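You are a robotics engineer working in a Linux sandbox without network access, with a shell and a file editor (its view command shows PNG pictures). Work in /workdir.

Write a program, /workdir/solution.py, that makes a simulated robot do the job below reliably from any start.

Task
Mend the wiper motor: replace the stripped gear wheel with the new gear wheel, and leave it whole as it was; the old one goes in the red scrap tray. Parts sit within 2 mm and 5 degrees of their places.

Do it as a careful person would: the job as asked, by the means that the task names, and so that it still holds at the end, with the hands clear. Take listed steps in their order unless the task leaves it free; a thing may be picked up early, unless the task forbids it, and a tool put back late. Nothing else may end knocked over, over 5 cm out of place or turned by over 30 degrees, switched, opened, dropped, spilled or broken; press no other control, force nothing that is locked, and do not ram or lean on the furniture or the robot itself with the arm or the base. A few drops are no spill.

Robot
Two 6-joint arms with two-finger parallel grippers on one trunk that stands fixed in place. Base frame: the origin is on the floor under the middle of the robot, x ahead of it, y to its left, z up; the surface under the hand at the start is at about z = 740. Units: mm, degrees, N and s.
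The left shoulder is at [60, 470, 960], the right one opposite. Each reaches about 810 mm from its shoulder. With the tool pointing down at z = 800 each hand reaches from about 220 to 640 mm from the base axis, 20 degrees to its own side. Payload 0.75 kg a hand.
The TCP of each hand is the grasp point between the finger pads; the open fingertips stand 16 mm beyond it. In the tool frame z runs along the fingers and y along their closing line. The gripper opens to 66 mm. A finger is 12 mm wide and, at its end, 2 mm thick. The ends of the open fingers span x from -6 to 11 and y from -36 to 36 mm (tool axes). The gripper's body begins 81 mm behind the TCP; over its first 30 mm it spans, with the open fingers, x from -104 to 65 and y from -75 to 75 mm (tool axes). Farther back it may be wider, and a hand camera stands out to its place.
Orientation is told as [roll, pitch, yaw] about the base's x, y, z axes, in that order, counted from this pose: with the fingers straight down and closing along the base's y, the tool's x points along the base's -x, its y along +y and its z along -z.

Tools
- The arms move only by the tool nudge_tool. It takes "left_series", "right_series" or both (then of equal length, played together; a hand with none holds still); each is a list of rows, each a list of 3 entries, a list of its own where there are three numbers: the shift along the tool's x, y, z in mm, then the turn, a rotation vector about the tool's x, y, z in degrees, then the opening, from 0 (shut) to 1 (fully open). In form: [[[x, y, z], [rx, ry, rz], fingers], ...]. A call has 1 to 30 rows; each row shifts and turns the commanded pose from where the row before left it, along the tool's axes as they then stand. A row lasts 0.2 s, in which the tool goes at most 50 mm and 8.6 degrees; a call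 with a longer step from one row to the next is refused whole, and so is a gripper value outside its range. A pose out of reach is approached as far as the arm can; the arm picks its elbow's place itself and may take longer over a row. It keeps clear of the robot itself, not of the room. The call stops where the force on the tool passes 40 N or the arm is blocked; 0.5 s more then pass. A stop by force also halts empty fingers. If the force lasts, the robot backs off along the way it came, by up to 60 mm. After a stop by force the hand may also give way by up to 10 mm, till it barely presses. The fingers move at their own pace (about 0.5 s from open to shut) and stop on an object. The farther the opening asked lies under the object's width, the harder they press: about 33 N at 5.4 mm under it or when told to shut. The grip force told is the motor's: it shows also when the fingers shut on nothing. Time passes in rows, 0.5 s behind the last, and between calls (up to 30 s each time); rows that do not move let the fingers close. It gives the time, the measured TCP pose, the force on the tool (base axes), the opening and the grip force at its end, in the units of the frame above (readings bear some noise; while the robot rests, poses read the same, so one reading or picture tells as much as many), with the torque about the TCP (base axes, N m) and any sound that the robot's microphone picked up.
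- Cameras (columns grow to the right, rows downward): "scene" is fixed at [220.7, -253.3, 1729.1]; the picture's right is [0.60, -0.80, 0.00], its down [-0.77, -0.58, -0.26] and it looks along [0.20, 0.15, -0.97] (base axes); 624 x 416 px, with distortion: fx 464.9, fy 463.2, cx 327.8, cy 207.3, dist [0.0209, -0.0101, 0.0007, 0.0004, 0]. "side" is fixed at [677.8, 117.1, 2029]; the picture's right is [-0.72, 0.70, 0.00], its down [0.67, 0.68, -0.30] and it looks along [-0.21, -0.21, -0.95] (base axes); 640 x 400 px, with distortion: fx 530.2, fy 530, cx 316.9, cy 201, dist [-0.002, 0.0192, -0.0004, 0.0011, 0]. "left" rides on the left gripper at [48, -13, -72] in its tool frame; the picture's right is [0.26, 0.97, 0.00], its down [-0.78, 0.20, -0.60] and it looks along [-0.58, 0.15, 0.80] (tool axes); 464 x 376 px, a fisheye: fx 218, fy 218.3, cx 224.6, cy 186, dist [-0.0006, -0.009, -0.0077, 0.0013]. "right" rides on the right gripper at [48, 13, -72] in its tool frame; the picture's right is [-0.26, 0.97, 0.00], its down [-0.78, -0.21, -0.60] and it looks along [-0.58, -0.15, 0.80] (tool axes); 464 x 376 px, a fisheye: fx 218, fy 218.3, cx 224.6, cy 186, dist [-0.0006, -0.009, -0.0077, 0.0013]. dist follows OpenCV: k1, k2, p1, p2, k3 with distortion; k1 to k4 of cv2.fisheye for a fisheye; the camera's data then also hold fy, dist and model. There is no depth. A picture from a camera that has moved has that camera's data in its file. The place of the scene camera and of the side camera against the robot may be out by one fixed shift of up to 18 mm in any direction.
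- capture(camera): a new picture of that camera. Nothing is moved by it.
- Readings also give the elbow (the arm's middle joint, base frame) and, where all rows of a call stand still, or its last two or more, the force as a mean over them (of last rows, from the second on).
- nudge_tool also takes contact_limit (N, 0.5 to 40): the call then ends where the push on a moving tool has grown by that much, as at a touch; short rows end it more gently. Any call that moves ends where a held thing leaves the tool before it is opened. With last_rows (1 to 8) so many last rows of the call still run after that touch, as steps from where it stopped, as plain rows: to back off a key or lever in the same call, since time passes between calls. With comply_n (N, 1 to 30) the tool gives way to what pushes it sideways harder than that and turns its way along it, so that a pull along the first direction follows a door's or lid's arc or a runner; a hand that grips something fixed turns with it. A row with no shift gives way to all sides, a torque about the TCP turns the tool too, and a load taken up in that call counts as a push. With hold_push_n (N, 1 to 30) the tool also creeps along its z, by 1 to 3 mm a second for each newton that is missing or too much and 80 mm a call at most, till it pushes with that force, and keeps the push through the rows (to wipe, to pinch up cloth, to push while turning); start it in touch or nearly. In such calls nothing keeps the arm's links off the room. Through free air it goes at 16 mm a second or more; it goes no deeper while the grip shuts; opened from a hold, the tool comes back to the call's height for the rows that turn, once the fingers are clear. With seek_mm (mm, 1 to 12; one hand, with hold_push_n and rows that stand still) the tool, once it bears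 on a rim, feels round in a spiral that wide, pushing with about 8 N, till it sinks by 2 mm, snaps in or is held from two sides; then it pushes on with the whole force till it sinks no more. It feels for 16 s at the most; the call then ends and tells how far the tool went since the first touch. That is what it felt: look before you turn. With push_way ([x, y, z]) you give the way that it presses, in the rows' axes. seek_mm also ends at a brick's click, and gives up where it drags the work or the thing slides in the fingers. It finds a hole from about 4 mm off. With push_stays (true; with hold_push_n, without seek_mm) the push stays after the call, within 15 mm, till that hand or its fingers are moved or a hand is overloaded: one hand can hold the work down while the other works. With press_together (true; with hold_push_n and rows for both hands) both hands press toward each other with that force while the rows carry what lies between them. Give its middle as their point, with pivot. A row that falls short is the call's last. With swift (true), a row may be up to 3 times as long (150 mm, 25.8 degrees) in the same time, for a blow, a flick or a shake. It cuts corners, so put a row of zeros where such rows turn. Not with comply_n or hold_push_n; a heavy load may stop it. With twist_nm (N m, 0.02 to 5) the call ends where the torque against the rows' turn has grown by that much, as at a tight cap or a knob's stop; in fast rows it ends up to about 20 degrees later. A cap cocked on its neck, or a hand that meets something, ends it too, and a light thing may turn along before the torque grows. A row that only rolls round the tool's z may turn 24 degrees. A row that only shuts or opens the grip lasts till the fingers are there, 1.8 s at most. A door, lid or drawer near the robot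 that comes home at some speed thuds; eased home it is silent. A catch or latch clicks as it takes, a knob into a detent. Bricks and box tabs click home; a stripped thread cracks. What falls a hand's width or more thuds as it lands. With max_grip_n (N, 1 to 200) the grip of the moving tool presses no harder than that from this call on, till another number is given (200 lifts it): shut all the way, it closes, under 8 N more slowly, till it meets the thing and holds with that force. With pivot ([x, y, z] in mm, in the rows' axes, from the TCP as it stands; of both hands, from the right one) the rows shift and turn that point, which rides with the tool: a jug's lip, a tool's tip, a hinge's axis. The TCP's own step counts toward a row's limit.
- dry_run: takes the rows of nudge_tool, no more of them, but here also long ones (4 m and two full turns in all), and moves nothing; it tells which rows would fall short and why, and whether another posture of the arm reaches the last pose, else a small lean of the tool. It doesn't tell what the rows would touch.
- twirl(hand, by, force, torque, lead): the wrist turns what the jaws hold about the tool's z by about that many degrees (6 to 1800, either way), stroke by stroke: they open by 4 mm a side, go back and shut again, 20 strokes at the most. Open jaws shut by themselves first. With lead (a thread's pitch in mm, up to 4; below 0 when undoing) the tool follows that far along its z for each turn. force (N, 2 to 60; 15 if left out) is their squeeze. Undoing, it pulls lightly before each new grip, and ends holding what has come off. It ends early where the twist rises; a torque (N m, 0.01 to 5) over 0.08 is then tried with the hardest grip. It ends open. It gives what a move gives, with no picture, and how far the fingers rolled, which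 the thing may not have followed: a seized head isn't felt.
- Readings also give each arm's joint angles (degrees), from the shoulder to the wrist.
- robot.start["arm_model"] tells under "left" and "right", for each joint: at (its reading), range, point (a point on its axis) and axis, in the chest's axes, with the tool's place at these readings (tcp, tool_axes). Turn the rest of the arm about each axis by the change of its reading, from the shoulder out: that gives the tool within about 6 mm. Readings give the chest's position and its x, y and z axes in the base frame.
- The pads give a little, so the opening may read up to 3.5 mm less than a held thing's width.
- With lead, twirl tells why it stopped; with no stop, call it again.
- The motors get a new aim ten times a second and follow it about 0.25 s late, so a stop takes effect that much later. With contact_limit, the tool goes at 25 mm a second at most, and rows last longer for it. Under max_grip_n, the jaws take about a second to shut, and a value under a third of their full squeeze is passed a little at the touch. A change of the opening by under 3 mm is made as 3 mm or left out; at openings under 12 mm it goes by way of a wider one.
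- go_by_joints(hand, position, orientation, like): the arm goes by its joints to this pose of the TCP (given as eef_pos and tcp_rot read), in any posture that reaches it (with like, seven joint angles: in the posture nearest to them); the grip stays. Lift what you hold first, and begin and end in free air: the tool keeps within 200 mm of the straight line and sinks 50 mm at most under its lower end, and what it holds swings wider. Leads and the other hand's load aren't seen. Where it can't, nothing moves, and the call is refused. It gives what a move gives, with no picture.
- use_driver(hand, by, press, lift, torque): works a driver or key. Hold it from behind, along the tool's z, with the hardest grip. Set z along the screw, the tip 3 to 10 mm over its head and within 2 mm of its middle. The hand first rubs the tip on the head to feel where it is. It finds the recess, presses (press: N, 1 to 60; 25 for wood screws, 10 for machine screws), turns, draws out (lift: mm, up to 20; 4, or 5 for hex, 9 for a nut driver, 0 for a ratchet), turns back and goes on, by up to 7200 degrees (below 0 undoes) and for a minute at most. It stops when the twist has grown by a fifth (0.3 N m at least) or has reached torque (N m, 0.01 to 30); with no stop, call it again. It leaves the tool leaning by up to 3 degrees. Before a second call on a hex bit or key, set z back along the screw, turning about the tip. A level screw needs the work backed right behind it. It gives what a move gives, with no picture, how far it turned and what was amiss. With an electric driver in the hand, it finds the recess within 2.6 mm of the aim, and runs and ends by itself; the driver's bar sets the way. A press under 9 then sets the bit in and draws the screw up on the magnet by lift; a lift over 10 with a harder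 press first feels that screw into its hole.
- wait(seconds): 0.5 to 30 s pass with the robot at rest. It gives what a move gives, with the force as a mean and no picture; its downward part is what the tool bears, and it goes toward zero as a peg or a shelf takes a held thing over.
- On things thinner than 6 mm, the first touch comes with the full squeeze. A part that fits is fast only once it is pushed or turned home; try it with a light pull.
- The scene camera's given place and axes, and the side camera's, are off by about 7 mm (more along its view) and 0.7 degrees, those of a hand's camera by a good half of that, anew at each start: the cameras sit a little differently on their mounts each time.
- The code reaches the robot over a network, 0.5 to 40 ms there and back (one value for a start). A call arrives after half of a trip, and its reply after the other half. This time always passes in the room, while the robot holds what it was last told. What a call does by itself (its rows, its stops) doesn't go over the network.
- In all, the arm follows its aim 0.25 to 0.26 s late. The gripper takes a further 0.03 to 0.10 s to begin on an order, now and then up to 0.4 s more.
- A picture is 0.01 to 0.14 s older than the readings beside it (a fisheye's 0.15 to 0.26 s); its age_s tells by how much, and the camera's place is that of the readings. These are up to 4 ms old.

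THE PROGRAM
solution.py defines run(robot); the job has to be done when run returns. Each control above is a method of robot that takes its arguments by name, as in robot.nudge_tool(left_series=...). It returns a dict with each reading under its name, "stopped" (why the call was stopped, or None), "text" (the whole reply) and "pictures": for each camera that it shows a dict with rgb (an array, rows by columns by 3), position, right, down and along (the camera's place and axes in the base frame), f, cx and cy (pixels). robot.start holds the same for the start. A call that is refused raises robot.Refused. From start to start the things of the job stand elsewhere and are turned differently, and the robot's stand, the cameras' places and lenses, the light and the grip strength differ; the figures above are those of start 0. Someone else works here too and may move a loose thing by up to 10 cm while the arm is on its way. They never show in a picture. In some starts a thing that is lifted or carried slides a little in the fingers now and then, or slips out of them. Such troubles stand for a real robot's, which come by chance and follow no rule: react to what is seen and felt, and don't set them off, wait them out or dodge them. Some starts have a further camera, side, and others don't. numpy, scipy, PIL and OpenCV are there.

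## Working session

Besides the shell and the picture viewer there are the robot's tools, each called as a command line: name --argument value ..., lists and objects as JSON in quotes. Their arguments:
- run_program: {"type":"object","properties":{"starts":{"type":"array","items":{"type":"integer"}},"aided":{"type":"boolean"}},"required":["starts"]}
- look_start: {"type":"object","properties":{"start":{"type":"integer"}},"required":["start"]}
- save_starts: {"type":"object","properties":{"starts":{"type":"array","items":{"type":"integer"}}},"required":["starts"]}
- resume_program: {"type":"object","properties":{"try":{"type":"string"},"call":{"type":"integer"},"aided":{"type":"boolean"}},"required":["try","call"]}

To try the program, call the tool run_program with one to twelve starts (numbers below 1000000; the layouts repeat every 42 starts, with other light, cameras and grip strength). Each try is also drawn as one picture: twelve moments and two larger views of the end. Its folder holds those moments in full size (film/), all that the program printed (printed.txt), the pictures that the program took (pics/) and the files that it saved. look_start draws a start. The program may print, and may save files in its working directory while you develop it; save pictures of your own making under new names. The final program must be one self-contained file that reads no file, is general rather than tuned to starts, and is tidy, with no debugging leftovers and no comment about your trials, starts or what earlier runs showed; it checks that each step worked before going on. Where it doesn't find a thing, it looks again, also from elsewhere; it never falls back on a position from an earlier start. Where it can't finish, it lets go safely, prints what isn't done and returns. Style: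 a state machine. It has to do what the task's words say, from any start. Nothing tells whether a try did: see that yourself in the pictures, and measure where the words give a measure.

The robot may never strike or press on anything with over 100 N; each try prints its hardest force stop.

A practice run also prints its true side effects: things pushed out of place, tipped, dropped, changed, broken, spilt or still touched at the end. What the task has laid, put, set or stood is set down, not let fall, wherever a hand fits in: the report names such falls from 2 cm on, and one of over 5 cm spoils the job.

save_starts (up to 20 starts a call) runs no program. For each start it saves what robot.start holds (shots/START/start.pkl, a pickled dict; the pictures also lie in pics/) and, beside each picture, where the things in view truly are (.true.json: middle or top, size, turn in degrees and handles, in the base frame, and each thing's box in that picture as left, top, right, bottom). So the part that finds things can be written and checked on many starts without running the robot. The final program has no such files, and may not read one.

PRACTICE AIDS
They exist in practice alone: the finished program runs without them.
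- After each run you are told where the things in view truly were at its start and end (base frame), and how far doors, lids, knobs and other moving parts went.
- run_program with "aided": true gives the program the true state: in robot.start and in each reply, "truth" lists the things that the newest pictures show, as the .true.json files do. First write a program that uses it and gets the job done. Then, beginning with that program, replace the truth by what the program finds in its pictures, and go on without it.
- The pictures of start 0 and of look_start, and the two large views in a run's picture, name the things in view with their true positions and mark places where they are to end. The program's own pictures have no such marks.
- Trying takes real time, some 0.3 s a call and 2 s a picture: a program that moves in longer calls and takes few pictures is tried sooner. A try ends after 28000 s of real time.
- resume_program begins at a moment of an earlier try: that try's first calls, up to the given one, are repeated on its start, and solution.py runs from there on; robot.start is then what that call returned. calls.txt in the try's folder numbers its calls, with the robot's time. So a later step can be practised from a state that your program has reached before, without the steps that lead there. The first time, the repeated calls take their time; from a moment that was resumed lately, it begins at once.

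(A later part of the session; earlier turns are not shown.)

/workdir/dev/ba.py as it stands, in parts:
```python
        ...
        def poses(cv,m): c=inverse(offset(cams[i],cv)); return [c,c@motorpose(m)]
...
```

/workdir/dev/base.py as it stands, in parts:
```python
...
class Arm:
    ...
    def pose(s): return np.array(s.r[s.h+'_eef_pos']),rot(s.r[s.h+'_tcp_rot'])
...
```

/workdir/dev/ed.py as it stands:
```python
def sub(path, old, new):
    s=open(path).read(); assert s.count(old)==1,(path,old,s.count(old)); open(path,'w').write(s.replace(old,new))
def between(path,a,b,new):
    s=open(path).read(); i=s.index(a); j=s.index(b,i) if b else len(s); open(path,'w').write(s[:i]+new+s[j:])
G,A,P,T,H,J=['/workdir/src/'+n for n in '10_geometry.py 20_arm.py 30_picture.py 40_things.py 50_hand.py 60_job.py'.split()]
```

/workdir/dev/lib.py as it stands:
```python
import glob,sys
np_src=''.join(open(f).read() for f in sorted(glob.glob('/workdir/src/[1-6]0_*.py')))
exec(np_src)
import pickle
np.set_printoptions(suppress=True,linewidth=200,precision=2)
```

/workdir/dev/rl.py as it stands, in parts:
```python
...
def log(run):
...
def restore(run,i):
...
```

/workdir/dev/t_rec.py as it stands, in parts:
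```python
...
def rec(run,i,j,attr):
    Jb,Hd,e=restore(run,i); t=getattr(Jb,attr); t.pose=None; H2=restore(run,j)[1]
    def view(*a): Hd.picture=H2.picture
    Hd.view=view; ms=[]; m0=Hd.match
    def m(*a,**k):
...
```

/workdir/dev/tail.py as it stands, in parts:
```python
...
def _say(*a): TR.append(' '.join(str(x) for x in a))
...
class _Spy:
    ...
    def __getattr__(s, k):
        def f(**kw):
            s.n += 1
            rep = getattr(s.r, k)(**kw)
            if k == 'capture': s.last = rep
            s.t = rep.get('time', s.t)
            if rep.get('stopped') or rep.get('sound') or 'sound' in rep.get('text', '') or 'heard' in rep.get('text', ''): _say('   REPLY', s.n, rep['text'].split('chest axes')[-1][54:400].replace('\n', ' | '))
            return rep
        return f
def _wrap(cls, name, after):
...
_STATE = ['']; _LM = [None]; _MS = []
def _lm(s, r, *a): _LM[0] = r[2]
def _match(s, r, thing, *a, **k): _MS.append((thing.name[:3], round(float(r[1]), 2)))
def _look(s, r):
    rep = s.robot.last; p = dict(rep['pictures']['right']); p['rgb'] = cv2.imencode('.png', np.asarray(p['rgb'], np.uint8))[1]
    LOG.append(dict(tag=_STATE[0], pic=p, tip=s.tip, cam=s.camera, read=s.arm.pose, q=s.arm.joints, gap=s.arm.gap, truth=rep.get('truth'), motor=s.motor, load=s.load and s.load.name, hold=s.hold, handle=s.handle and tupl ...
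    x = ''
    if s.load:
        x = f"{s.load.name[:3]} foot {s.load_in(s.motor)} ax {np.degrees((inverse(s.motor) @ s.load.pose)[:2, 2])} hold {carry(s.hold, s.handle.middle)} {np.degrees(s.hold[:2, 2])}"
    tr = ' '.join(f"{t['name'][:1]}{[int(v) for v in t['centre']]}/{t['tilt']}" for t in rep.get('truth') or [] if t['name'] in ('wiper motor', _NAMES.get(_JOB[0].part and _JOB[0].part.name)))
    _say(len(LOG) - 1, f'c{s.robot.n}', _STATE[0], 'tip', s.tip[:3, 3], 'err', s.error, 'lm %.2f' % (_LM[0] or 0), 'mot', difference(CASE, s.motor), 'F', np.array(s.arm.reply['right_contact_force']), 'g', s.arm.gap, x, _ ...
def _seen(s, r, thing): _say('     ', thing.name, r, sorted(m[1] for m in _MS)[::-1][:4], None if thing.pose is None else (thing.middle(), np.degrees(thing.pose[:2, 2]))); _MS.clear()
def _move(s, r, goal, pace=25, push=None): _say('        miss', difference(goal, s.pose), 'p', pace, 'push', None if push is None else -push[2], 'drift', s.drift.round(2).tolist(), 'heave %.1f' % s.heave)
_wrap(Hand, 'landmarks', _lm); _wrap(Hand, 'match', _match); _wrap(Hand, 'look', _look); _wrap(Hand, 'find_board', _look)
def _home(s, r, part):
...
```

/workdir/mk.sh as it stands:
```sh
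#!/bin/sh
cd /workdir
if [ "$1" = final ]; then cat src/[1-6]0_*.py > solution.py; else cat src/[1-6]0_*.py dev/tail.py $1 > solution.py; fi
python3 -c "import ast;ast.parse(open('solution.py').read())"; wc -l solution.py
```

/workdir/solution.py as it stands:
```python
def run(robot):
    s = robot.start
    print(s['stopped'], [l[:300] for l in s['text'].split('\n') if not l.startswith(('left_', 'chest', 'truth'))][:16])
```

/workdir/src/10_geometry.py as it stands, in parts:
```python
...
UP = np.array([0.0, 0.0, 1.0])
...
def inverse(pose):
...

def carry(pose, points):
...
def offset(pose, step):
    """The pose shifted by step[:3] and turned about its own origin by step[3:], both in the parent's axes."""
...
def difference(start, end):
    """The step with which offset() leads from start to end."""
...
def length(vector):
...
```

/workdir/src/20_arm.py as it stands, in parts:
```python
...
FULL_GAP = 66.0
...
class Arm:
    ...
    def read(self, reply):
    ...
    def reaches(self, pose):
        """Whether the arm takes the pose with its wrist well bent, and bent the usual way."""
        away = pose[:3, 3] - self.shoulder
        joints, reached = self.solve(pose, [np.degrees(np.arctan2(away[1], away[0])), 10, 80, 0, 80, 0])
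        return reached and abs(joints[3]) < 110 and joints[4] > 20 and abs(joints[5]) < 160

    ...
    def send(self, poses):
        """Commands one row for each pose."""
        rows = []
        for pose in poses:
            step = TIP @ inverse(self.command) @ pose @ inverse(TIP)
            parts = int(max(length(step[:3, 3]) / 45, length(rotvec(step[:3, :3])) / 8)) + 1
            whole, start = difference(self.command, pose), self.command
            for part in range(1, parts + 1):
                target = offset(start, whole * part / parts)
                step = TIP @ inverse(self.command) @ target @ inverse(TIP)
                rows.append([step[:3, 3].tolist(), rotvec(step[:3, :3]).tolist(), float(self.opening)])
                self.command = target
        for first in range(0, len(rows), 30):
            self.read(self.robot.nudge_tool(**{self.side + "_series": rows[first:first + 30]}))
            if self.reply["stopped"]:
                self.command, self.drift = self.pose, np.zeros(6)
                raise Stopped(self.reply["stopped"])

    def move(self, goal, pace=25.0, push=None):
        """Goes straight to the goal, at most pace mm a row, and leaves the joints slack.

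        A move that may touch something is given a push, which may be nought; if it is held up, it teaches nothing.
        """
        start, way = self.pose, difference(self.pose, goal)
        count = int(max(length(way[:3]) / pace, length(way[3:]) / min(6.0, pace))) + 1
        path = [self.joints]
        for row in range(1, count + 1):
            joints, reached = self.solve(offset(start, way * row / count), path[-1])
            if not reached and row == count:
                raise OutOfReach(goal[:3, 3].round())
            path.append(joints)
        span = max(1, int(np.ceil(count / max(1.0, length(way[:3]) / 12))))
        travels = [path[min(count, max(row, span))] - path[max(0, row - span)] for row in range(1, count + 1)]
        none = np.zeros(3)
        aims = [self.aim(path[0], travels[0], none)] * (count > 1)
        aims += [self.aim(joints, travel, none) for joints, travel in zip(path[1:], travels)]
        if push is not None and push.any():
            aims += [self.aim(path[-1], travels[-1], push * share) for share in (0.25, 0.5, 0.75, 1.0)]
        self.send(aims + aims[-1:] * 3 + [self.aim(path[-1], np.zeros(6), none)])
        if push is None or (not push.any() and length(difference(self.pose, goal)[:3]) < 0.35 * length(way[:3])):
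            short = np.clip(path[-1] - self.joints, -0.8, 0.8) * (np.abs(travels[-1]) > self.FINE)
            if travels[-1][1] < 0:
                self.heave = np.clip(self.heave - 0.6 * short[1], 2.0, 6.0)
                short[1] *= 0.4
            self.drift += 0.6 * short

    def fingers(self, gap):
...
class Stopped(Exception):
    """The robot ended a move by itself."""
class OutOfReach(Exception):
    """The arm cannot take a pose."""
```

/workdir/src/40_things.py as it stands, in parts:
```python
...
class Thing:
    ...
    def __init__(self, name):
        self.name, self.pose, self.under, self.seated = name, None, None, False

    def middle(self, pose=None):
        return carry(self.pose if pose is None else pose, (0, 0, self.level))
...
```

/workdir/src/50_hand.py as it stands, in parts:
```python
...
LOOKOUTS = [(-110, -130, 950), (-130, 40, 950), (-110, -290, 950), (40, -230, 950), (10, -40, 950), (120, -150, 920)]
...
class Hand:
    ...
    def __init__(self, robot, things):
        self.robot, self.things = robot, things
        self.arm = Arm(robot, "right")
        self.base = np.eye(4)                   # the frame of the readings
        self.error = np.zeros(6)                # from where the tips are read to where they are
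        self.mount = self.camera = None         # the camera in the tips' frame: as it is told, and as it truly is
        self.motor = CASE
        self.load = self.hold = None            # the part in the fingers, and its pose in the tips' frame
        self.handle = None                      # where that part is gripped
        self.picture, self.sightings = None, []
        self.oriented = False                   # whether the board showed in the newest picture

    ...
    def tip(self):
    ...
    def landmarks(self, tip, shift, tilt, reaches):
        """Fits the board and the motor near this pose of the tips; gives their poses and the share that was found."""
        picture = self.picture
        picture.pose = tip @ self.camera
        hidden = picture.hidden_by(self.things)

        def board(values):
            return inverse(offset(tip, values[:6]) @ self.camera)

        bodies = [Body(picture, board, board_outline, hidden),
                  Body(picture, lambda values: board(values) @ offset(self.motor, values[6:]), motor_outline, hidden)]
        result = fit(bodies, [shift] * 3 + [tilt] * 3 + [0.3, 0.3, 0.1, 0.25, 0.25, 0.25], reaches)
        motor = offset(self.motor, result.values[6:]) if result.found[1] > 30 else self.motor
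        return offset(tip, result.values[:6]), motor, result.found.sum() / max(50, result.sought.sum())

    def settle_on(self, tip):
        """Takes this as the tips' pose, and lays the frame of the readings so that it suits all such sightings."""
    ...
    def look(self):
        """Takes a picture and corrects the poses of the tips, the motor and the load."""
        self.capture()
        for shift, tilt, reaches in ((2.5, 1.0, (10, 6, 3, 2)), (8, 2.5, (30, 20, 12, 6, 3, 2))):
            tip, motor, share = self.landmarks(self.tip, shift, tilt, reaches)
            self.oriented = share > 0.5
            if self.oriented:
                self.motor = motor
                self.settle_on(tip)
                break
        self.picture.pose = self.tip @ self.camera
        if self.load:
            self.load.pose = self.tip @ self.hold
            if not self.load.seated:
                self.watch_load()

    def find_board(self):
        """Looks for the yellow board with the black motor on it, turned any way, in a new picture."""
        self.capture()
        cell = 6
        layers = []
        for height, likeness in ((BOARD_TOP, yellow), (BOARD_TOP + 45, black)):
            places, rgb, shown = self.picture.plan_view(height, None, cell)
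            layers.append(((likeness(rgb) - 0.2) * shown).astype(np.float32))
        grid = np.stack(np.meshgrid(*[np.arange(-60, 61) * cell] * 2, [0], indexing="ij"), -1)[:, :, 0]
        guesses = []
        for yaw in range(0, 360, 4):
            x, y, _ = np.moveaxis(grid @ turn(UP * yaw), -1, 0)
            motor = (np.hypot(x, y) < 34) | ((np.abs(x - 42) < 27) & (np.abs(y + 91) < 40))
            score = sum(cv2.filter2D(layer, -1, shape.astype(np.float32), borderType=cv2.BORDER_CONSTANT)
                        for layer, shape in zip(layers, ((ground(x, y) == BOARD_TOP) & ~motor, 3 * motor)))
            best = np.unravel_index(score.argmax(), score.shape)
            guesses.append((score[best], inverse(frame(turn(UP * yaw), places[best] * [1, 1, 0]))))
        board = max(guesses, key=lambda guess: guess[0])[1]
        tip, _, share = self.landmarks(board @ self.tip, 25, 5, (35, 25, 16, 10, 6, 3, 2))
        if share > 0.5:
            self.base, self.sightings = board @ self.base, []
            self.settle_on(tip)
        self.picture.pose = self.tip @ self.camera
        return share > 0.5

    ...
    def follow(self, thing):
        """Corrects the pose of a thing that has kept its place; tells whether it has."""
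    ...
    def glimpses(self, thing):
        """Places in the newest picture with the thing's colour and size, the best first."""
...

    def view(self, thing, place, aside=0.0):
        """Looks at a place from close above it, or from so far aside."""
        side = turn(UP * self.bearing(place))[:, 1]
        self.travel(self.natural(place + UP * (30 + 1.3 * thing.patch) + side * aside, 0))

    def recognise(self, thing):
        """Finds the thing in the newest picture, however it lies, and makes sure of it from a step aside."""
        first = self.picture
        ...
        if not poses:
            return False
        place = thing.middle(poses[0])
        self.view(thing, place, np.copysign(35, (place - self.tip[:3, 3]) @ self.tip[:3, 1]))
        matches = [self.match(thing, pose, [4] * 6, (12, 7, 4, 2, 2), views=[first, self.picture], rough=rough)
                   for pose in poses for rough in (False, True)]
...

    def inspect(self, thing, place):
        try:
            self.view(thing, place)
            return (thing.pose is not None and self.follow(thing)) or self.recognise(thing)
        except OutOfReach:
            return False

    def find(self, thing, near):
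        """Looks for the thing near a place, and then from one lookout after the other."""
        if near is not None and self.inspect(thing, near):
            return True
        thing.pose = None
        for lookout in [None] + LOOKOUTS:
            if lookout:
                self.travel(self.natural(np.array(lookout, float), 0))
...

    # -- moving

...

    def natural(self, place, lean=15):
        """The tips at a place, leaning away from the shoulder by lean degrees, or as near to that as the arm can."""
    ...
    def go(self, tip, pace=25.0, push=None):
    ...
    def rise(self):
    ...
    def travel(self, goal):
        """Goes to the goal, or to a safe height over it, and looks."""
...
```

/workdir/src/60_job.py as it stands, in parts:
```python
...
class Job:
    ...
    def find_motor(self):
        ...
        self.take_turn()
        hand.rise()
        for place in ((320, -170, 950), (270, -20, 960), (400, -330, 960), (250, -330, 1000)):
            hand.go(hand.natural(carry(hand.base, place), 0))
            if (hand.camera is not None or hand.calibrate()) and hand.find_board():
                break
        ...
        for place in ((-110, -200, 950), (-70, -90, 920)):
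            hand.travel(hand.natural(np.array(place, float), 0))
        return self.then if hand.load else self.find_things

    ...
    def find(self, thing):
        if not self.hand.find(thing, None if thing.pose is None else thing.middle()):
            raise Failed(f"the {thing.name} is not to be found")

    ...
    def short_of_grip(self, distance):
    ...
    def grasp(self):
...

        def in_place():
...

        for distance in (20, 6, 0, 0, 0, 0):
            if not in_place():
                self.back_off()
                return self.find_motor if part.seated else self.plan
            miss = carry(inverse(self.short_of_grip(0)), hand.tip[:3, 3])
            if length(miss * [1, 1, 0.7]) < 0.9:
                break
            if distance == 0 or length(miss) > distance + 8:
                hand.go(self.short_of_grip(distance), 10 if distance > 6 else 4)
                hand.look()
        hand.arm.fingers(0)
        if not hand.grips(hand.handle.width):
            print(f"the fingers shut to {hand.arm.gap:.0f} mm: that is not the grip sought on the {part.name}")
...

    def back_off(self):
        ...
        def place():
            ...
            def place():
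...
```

```bash
cd /workdir && python3 - <<'EOF'
exec(open('/workdir/dev/ed.py').read())
sub(A,'''            if self.reply["stopped"]:
                self.command, self.drift = self.pose, np.zeros(6)
                raise Stopped(self.reply["stopped"])
''','''            if self.reply["stopped"]:
                raise self.halt(Stopped(self.reply["stopped"]))
            if "out of reach" in self.reply["text"]:
                raise self.halt(OutOfReach(self.command[:3, 3].round()))

    def halt(self, trouble):
        """After a call that was cut short, the commanded pose is where the arm stands."""
        self.command, self.drift = self.pose, np.zeros(6)
        return trouble
''')
sub(A,'''        if push is None or (not push.any() and length(difference(self.pose, goal)[:3]) < 0.35 * length(way[:3])):
''','''        miss = length(difference(self.pose, goal)[:3])
        if push is None and miss > 14:
            self.send([self.pose])
            raise self.halt(Stopped("the arm was held up"))
        if push is None or (not push.any() and miss < 0.35 * length(way[:3])):
''')
sub(A,"            self.drift += 0.6 * short\n","            self.drift = np.clip(self.drift + 0.6 * short, -2, 2)\n")
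sub(A,'''        """Whether the arm takes the pose with its wrist well bent, and bent the usual way."""''','''        """Whether the arm takes the pose clear of the trunk, with its wrist well bent, and bent the usual way."""''')
sub(A,"        return reached and abs(joints[3])","        return reached and pose[0, 3] > 235 and abs(joints[3])")
sub(H,'''        """Fits the board and the motor near this pose of the tips; gives their poses and the share that was found."""''','''        """Fits the board and the motor near this pose of the tips; gives their poses, or None for one not found."""''')
sub(H,'''        motor = offset(self.motor, result.values[6:]) if result.found[1] > 30 else self.motor
        return offset(tip, result.values[:6]), motor, result.found.sum() / max(50, result.sought.sum())
''','''        if result.found.sum() < 0.5 * max(50, result.sought.sum()):
            return None, None
        return offset(tip, result.values[:6]), offset(self.motor, result.values[6:]) if result.found[1] > 30 else None
''')
sub(H,'''            tip, motor, share = self.landmarks(self.tip, shift, tilt, reaches)
            self.oriented = share > 0.5
            if self.oriented:
                self.motor = motor
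                self.settle_on(tip)
''','''            tip, motor = self.landmarks(self.tip, shift, tilt, reaches)
            self.oriented = motor is not None
            if self.oriented:
                self.motor = motor
            if tip is not None:
                self.settle_on(tip)
''')
sub(H,"# whether the board showed in the newest picture","# whether the motor showed in the newest picture")
sub(H,'''        tip, _, share = self.landmarks(board @ self.tip, 25, 5, (35, 25, 16, 10, 6, 3, 2))
        if share > 0.5:
''','''        tip, motor = self.landmarks(board @ self.tip, 25, 5, (35, 25, 16, 10, 6, 3, 2))
        if motor is not None:
''')
sub(H,'''        self.picture.pose = self.tip @ self.camera
        return share > 0.5
''','''        self.picture.pose = self.tip @ self.camera
        return motor is not None
''')
between(H,"    def view(self","    def recognise",'''    def visit(self, place):
        """Looks down from a place; tells whether the hand could get there."""
        try:
            self.travel(self.natural(np.array(place, float), 0))
        except OutOfReach:
            return False
        return True

''')
sub(H,'''        place = thing.middle(poses[0])
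        self.view(thing, place, np.copysign(35, (place - self.tip[:3, 3]) @ self.tip[:3, 1]))
''','''        place = thing.middle(poses[0]) + UP * thing.distance
        aside = self.tip[:3, 1] * np.copysign(35, (place - self.tip[:3, 3]) @ self.tip[:3, 1])
        if not (self.visit(place + aside) or self.visit(place - aside)):
            return False
''')
between(H,"    def inspect(self","    # -- moving",'''    def inspect(self, thing, place):
        """Looks for the thing from close above a place."""
        return (any(self.visit(place + [ahead, 0, thing.distance]) for ahead in (0, 30))
                and ((thing.pose is not None and self.follow(thing)) or self.recognise(thing)))

    def find(self, thing):
        """Looks for the thing where it was, then where else the picture hints at it, then from the lookouts."""
        if thing.pose is not None and self.inspect(thing, thing.middle()):
            return True
        thing.pose = None
        return any(self.inspect(thing, place) for lookout in [None] + LOOKOUTS
                   if lookout is None or self.visit(lookout) for place in self.glimpses(thing))

''')
sub(T,"        self.name, self.pose, self.under, self.seated = name, None, None, False\n","        self.name, self.pose, self.under, self.seated = name, None, None, False\n        self.distance = 30 + 1.3 * self.patch          # from how far above the tips get a good view of it\n")
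sub(J,"        if not self.hand.find(thing, None if thing.pose is None else thing.middle()):","        if not self.hand.find(thing):")
sub(J,"            hand.travel(hand.natural(np.array(place, float), 0))\n        return self.then","            hand.visit(place)\n        return self.then")
sub(J,"        hand.rise()\n        for place in ((320","        hand.rise()\n        if not hand.load:\n            hand.arm.fingers(FULL_GAP)\n        for place in ((320")
sub(J,'''        for distance in (20, 6, 0, 0, 0, 0):
            if not in_place():
                self.back_off()
                return self.find_motor if part.seated else self.plan
            miss = carry(inverse(self.short_of_grip(0)), hand.tip[:3, 3])
            if length(miss * [1, 1, 0.7]) < 0.9:
                break
            if distance == 0 or length(miss) > distance + 8:
                hand.go(self.short_of_grip(distance), 10 if distance > 6 else 4)
                hand.look()
        hand.arm.fingers(0)
''','''        for distance, play in ((20, 0), (6, 0), (0, 0), (0, 0.9), (0, 0.9), (0, 1.2), (0, 1.6), (None, 2.2)):
            seen = in_place()
            miss = length(carry(inverse(self.short_of_grip(0)), hand.tip[:3, 3]) * [1, 1, 0.7])
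            if seen and miss < play:
                break
            if not seen or distance is None:
                self.back_off()
                return self.find_motor if part.seated else self.plan
            if distance == 0 or miss > distance + 4:
                hand.go(self.short_of_grip(distance), 10 if distance > 6 else 4)
                hand.look()
        hand.arm.fingers(0)
''')
sub('/workdir/dev/tail.py',"def _lm(s, r, *a): _LM[0] = r[2]","_fit = fit\ndef fit(bodies, prior, reaches):\n    r = _fit(bodies, prior, reaches)\n    if len(prior) == 12: _LM[0] = '%.2f/%d' % (r.found.sum() / max(50, r.sought.sum()), r.found[1])\n    return r")
sub('/workdir/dev/tail.py',"_wrap(Hand, 'landmarks', _lm); ","")
sub('/workdir/dev/tail.py',"'lm %.2f' % (_LM[0] or 0)","'lm', _LM[0]")
sub('/workdir/dev/tail.py',"if rep.get('stopped') or rep.get('sound') or 'sound' in rep.get('text', '') or 'heard' in rep.get('text', ''): _say('   REPLY', s.n, rep['text'].split('chest axes')[-1][54:400].replace('\\n', ' | '))","x = [l for l in rep.get('text', '').split('\\n') if not l.startswith(('left_', 'right_', 'chest', 'time', 'right joints allow', 'left joints allow')) and k != 'capture']\n            if x: _say('   REPLY', s.n, ' | '.join(x)[:260])")
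sub('/workdir/dev/t_rec.py',"def view(*a): Hd.picture=H2.picture\n    Hd.view=view","def view(*a): Hd.picture=H2.picture; return True\n    Hd.visit=view")
EOF
cat > dev/t_lm.py <<'EOF'
exec(open('/workdir/dev/rl.py').read())
_fit=fit; last=[0]
def fit(b,p,r):
    last[0]=_fit(b,p,r); return last[0]
import collections
D=collections.defaultdict(list)
for run in sys.argv[1:]:
    for i,e in enumerate(log(run)):
        if length(e['tip'][:2,3])<15 or e['tag']=='find_motor':
            Jb,Hd,e=restore(run,i); Hd.landmarks(Hd.tip,2.5,1,(10,6,3,2)); D[e['tag']+':'+str(e['load'])[:3]].append(last[0].found[1])
for k,v in D.items(): print(k,len(v),min(v),int(np.median(v)))
EOF
python3 dev/t_lm.py 016_start7 016_start18 015_start2 015_start6; ./mk.sh
```

```text
find_motor:Non 12 46 68
approach:Non 12 74 101
grasp:Non 60 70 90
draw_out:cov 24 48 77
draw_out:con 14 89 98
draw_out:str 24 87 100
line_up:new 4 101 107
insert:new 26 96 102
push_home:new 13 78 95
check:Non 12 63 95
line_up:con 4 95 97
insert:con 23 87 96
push_home:con 8 80 89
line_up:cov 4 87 90
insert:cov 28 60 70
push_home:cov 22 58 64
1498 solution.py
```

```bash
cd /workdir && ./mk.sh && wc -l src/*.py && cat src/60_job.py
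```

```text
1498 solution.py
   75 src/10_geometry.py
  157 src/20_arm.py
  220 src/30_picture.py
  293 src/40_things.py
  321 src/50_hand.py
  367 src/60_job.py
 1433 total
# --------------------------------------------------------------------------------------------------- job

class Failed(Exception):
    """A step did not work and cannot be tried again."""


class Job:
    """The state machine: each state is a method that gives the next one."""

    MOST_TURNS = 24

    def __init__(self, robot):
        self.robot = robot
        self.old, self.new = OldGear("stripped gear wheel"), NewGear("new gear wheel")
        self.disc, self.cover, self.tray = Disc("contact disc"), Cover("cover"), Tray("scrap tray")
        self.old.under = self.tray
        self.parts = [self.old, self.new, self.disc, self.cover]
        self.hand = Hand(robot, self.parts + [self.tray])
        self.stack = [self.old, self.disc, self.cover]      # the parts in or on the gear case, from the bottom up
        self.whole = [self.new, self.disc, self.cover]
        for part in self.stack:
            part.seated = True
        self.part = self.then = None    # the part in work, and the state that follows its lifting
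        self.scrapped, self.turns, self.failures = False, 0, 0

    def run(self):
        state = self.make_room
        while state:
            try:
                state = state()
            except Stopped as stop:
                print("stopped:", stop)
                state = self.recover
            except (Failed, OutOfReach, self.robot.Refused) as trouble:
                print(f"cannot go on ({type(trouble).__name__}): {trouble}")
                state = self.give_up
        self.report()

    def take_turn(self):
        self.turns += 1
        if self.turns > self.MOST_TURNS:
            self.turns -= 3
            raise Failed("too many attempts")

    # -- getting ready

    def make_room(self):
        left = Arm(self.robot, "left")
        left.move(frame(left.pose[:3, :3], (250, 330, 1030)))
        return self.find_motor

    def find_motor(self):
        hand = self.hand
        self.take_turn()
        hand.rise()
        if not hand.load:
            hand.arm.fingers(FULL_GAP)
        for place in ((320, -170, 950), (270, -20, 960), (400, -330, 960), (250, -330, 1000)):
            hand.go(hand.natural(carry(hand.base, place), 0))
            if (hand.camera is not None or hand.calibrate()) and hand.find_board():
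                break
        else:
            raise Failed("the work board is not in sight")
        self.place_stack()
        for place in ((-110, -200, 950), (-70, -90, 920)):
            hand.visit(place)
        return self.then if hand.load else self.find_things

    def find_things(self):
        for thing in (self.new, self.tray):
            if thing.pose is None:
                self.find(thing)
        return self.plan

    def find(self, thing):
        if not self.hand.find(thing):
            raise Failed(f"the {thing.name} is not to be found")

    def seat_of(self, part):
        return self.hand.motor @ frame(origin=UP * part.seat)

    def place_stack(self):
        for part in self.stack:
            if part.seated:
                part.pose = self.seat_of(part)

    def plan(self):
        """Picks the next part to move and where it goes."""
        self.take_turn()
        if self.stack != self.whole[:len(self.stack)]:
            self.part = self.stack[-1]
            self.then = self.scrap if self.part is self.old else self.park
        elif self.stack and not self.stack[-1].seated:
            self.part, self.then = self.stack[-1], self.line_up
        elif not self.scrapped:
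            self.part, self.then = self.old, self.scrap
        elif self.stack != self.whole:
            self.part, self.then = self.whole[len(self.stack)], self.line_up
        else:
            return self.withdraw
        if self.part is self.new and self.new.inverted:
            self.then = self.park
        return self.approach

    # -- taking a part

    def approach(self):
        hand, part = self.hand, self.part
        hand.handle = part.handle()
        hand.arm.fingers(hand.handle.width + OPENING)
        if not part.seated:
            self.find(part)
        hand.hold = inverse(hand.stance(part, [part.pose], hand.handle.holds)) @ part.pose
        hand.travel(self.short_of_grip(22))
        return self.grasp

    def short_of_grip(self, distance):
        return self.part.pose @ inverse(self.hand.hold) @ frame(origin=UP * -distance)

    def grasp(self):
        """Closes in on the part, looking at each step, and shuts the fingers."""
        hand, part = self.hand, self.part

        def in_place():
            self.place_stack()
            return hand.oriented if part.seated else hand.follow(part)

        for distance, play in ((20, 0), (6, 0), (0, 0), (0, 0.9), (0, 0.9), (0, 1.2), (0, 1.6), (None, 2.2)):
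            seen = in_place()
            miss = length(carry(inverse(self.short_of_grip(0)), hand.tip[:3, 3]) * [1, 1, 0.7])
            if seen and miss < play:
                break
            if not seen or distance is None:
                self.back_off()
                return self.find_motor if part.seated else self.plan
            if distance == 0 or miss > distance + 4:
                hand.go(self.short_of_grip(distance), 10 if distance > 6 else 4)
                hand.look()
        hand.arm.fingers(0)
        if not hand.grips(hand.handle.width):
            print(f"the fingers shut to {hand.arm.gap:.0f} mm: that is not the grip sought on the {part.name}")
            if isinstance(part, Gear) and (part.inverted or hand.grips(part.shaft)):
                part.invert()
            return self.let_go
        hand.look()
        in_place()
        hand.load, hand.hold = part, inverse(hand.tip) @ part.pose
        return self.draw_out if part.seated else self.pick_up

    def back_off(self):
        self.hand.go(self.hand.tip @ frame(origin=UP * -24), 4)

    def draw_out(self):
        """Draws the part straight up out of the case, and pulls harder for as long as it sticks."""
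        hand, part, pull = self.hand, self.part, 0
        while (height := hand.load_in(hand.motor)[2]) < part.entry + 1.5:
            hand.bring(hand.motor, min(height + 10, part.entry + 6), 2.5, -pull)
            pull = pull + 5 if hand.load_in(hand.motor)[2] < height + 2 else 0
            if pull > 30:
                raise Failed(f"the {part.name} does not come out")
        return self.lifted()

    def pick_up(self):
        self.hand.go(offset(self.hand.tip, UP * 15), 3)
        return self.lifted()

    def lifted(self):
        self.stack = [part for part in self.stack if part is not self.part]
        self.part.seated = False
        self.hand.look()
        return self.then

    # -- putting it somewhere

    def carry_over(self, places, **wishes):
        """Carries the load over the handiest of these places, and gives that one."""
        hand = self.hand
        tip = hand.stance(self.part, places, [(hand.hold, 0)], **wishes)
        place = tip @ hand.hold
        hand.travel(tip)
        return place

    def set_down(self, place):
        """Lowers the load till it bears on what lies at the place."""
        hand = self.hand
        hand.bring(offset(place, UP * 6), 0, 10)
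        for depth in (2, 5, 8):
            hand.bring(offset(place, UP * -depth), 0, 2, 0)
            if self.part.pose[2, 3] - place[2, 3] > 1.2 - depth:
                break
        return self.let_go

    def places_on(self, spot):
        """The poses in which the part may be laid on a spot.

        A wheel that is held across its shaft is turned so far that it settles with its hub up.  One that is held
        along its shaft is laid with the shaft towards the shoulder, where it can then be taken across.
        """
        if not self.part.inverted:
            return [self.part.laid(np.eye(3), spot)]
        tilt, most = (68, 120) if angle(self.hand.hold[:3, 2], UP) > 45 else (148, 40)
        return [self.part.laid(turn(UP * (self.hand.bearing(spot) + yaw)) @ turn([0, tilt, 0]), spot)
                for yaw in range(-most, most + 1, 20)]

    def bare(self, spot):
        """Whether nothing but the board shows round this spot."""
        picture = self.hand.picture
        points = np.vstack([ring(spot, radius, 24).points for radius in range(8, int(self.part.radius) + 8, 8)])
        hidden = picture.hidden_by([self.part]) | picture.shape(self.hand.motor, MOTOR_PIECES + CASE_PIECES, 3)
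        return not picture.share(points, yellow, hidden) < 0.9

    def park(self):
        """Lays the part on a free spot of the board, near the gear case."""
        hand, part = self.hand, self.part
        walls, edge = hand.walls(part), part.radius + 12
        spots = [np.array([x, y, BOARD_TOP]) for x in np.arange(BOARD_X[0] + edge, BOARD_X[1] - edge, 8)
                 for y in np.arange(BOARD_Y[0] + edge, BOARD_Y[1] - edge, 8)]
        room = [min(clearance(np.array([spot - UP * 200]), walls) - part.radius, 30) for spot in spots]
        for _, *spot in sorted((length(spot[:2]) - 8 * free, *spot) for spot, free in zip(spots, room) if free > 12):
            spot = np.array(spot)
            over = leaning(spot + UP * 80, hand.bearing(spot), -30 if part.inverted else 0)
            if hand.arm.reaches(hand.reading(over)) and self.bare(spot):
                try:
                    place = self.carry_over(self.places_on(spot), room=4)
                except OutOfReach:
                    continue
                if self.bare(spot):
                    part.inverted &= place[2, 2] < 0
                    return self.set_down(place)
        raise Failed(f"there is no room for the {part.name}")

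    def scrap(self):
        hand, tray, part = self.hand, self.tray, self.part

        def place():
            return part.laid(turn([180 * part.inverted, 0, 0]), carry(tray.pose, UP * tray.floor))

        for _ in range(3):
            self.carry_over([place()])
            if hand.follow(tray):
                hand.bring(offset(place(), UP * 32), 0, 12)
                if hand.follow(tray):
                    return self.set_down(place())
            self.find(tray)
        raise Failed("the tray does not keep still")

    def line_up(self):
        self.place_stack()
        place = self.hand.motor @ frame(origin=UP * (self.part.entry + 8))
        self.carry_over([place], keep_spin=self.part is not self.new)
        return self.insert if self.hand.oriented else self.find_motor

    def insert(self):
        """Lines the part up just over its seat and lowers it; where it lands on the edge, tries a little aside."""
        hand, part = self.hand, self.part
        aims = [np.zeros(3)] * 2 + [turn(UP * yaw) @ [far, 0, 0] for far in (1.2, 2.2) for yaw in range(0, 360, 60)]
        for aim in aims:
            def place():
                return hand.motor @ frame(origin=aim)

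            hand.bring(place(), part.entry + 6)
            for attempt in range(6):
                hand.bring(place(), part.entry + 2.5)
                if length(hand.load_in(place())[:2]) < 0.4 + 0.08 * attempt:
                    break
            hand.bring(place(), part.entry - 4, 2, 0)
            if hand.load_in(place())[2] < part.entry - 1.5:
                return self.push_home
        raise Failed(f"the {part.name} does not go in")

    def push_home(self):
        """Lowers the part into its seat, and pushes harder for as long as it sticks or has not snapped in."""
        hand, part, push = self.hand, self.part, 0
        part.seated, hand.arm.sounds = True, ""
        while push <= 40:
            height = hand.load_in(hand.motor)[2]
            if "snap" in hand.arm.sounds if part.snaps else height < part.seat + 0.7:
                break
            hand.bring(hand.motor, max(height - 10, part.seat - 1.5), 2.5, push)
            push += 5 * (hand.load_in(hand.motor)[2] > height - 2)
        return self.let_go

    def let_go(self):
        hand, part = self.hand, self.part
        if hand.load:
            hand.go(hand.tip, push=0)
        hand.arm.fingers(hand.handle.width + OPENING if part.pose[2, 2] > 0.9 else FULL_GAP)
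        hand.load = None
        self.back_off()
        return self.withdraw if self.failures else self.check

    def check(self):
        """Looks where the part has come to lie."""
        hand, part = self.hand, self.part
        self.stack = [other for other in self.stack if other is not part]
        if part.seated:
            hand.look()
            part.seated = self.sits_home(part)
        if part is self.old and not part.seated and self.in_tray():
            part.pose, self.scrapped = None, True
            return self.plan
        if not part.seated:
            self.find(part)
        x, y, z = carry(inverse(hand.motor), part.middle())
        if part.seated or (np.hypot(x, y) < 25 + part.radius and z > 0):
            self.stack.append(part)
        self.place_stack()
        return self.plan

    def sits_home(self, part):
        seat = self.seat_of(part)
        pose, share = self.hand.match(part, seat, (2, 2, 2, 2, 2, 0.1), (8, 4, 2, 2))
        x, y, z = part.middle(pose) - part.middle(seat)
        play = 0.7 if part.snaps and "snap" not in self.hand.arm.sounds else 1.6
        return share > 0.5 and np.hypot(x, y) < 1.6 and z < play and angle(pose[:3, 2], seat[:3, 2]) < 3

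    def in_tray(self):
        """Whether the old wheel shows in the scrap tray."""
        self.find(self.tray)
        inside = np.array([(x, y, 22) for x in range(-44, 45, 4) for y in range(-48, 49, 4)])
        return self.hand.picture.share(carry(self.tray.pose, inside), self.old.likeness) > 0.08

    # -- troubles and the end

    def recover(self):
        """After a move was cut short: finds out whether the part is still in the fingers, and goes on from there."""
        hand, part = self.hand, self.part
        self.take_turn()
        if not hand.load:
            hand.rise()
            return self.withdraw if self.failures else self.find_motor
        hand.arm.fingers(0)
        if hand.grips(hand.handle.width):
            return self.let_go if part.seated else self.pick_up
        part.pose, hand.load = hand.tip @ hand.hold, None
        return self.let_go

    def give_up(self):
        """Puts down what is in the fingers: on a free spot, or failing that, wherever the hand is."""
        self.failures += 1
        if self.failures > 3:
            return None
        if not self.hand.load:
            return self.withdraw
        self.then = self.park if self.failures == 1 else self.lower
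        return self.let_go if self.part.seated else self.then

    def lower(self):
        hand, height = self.hand, np.inf
        while hand.tip[2, 3] < height - 2:
            height = hand.tip[2, 3]
            hand.go(offset(hand.tip, UP * -6), 2, 0)
        return self.let_go

    def withdraw(self):
        self.hand.rise()
        self.hand.go(offset(self.hand.tip, UP * max(0.0, 920 - self.hand.tip[2, 3])))

    def report(self):
        undone = [f"the {part.name} is not in its place" for index, part in enumerate(self.whole)
                  if self.stack[:index + 1] != self.whole[:index + 1] or not part.seated]
        undone += ["the stripped gear wheel is not in the scrap tray"] * (not self.scrapped)
        print("not done: " + "; ".join(undone) if undone else "done: the motor is mended and the old wheel is scrapped")


def run(robot):
    Job(robot).run()
```

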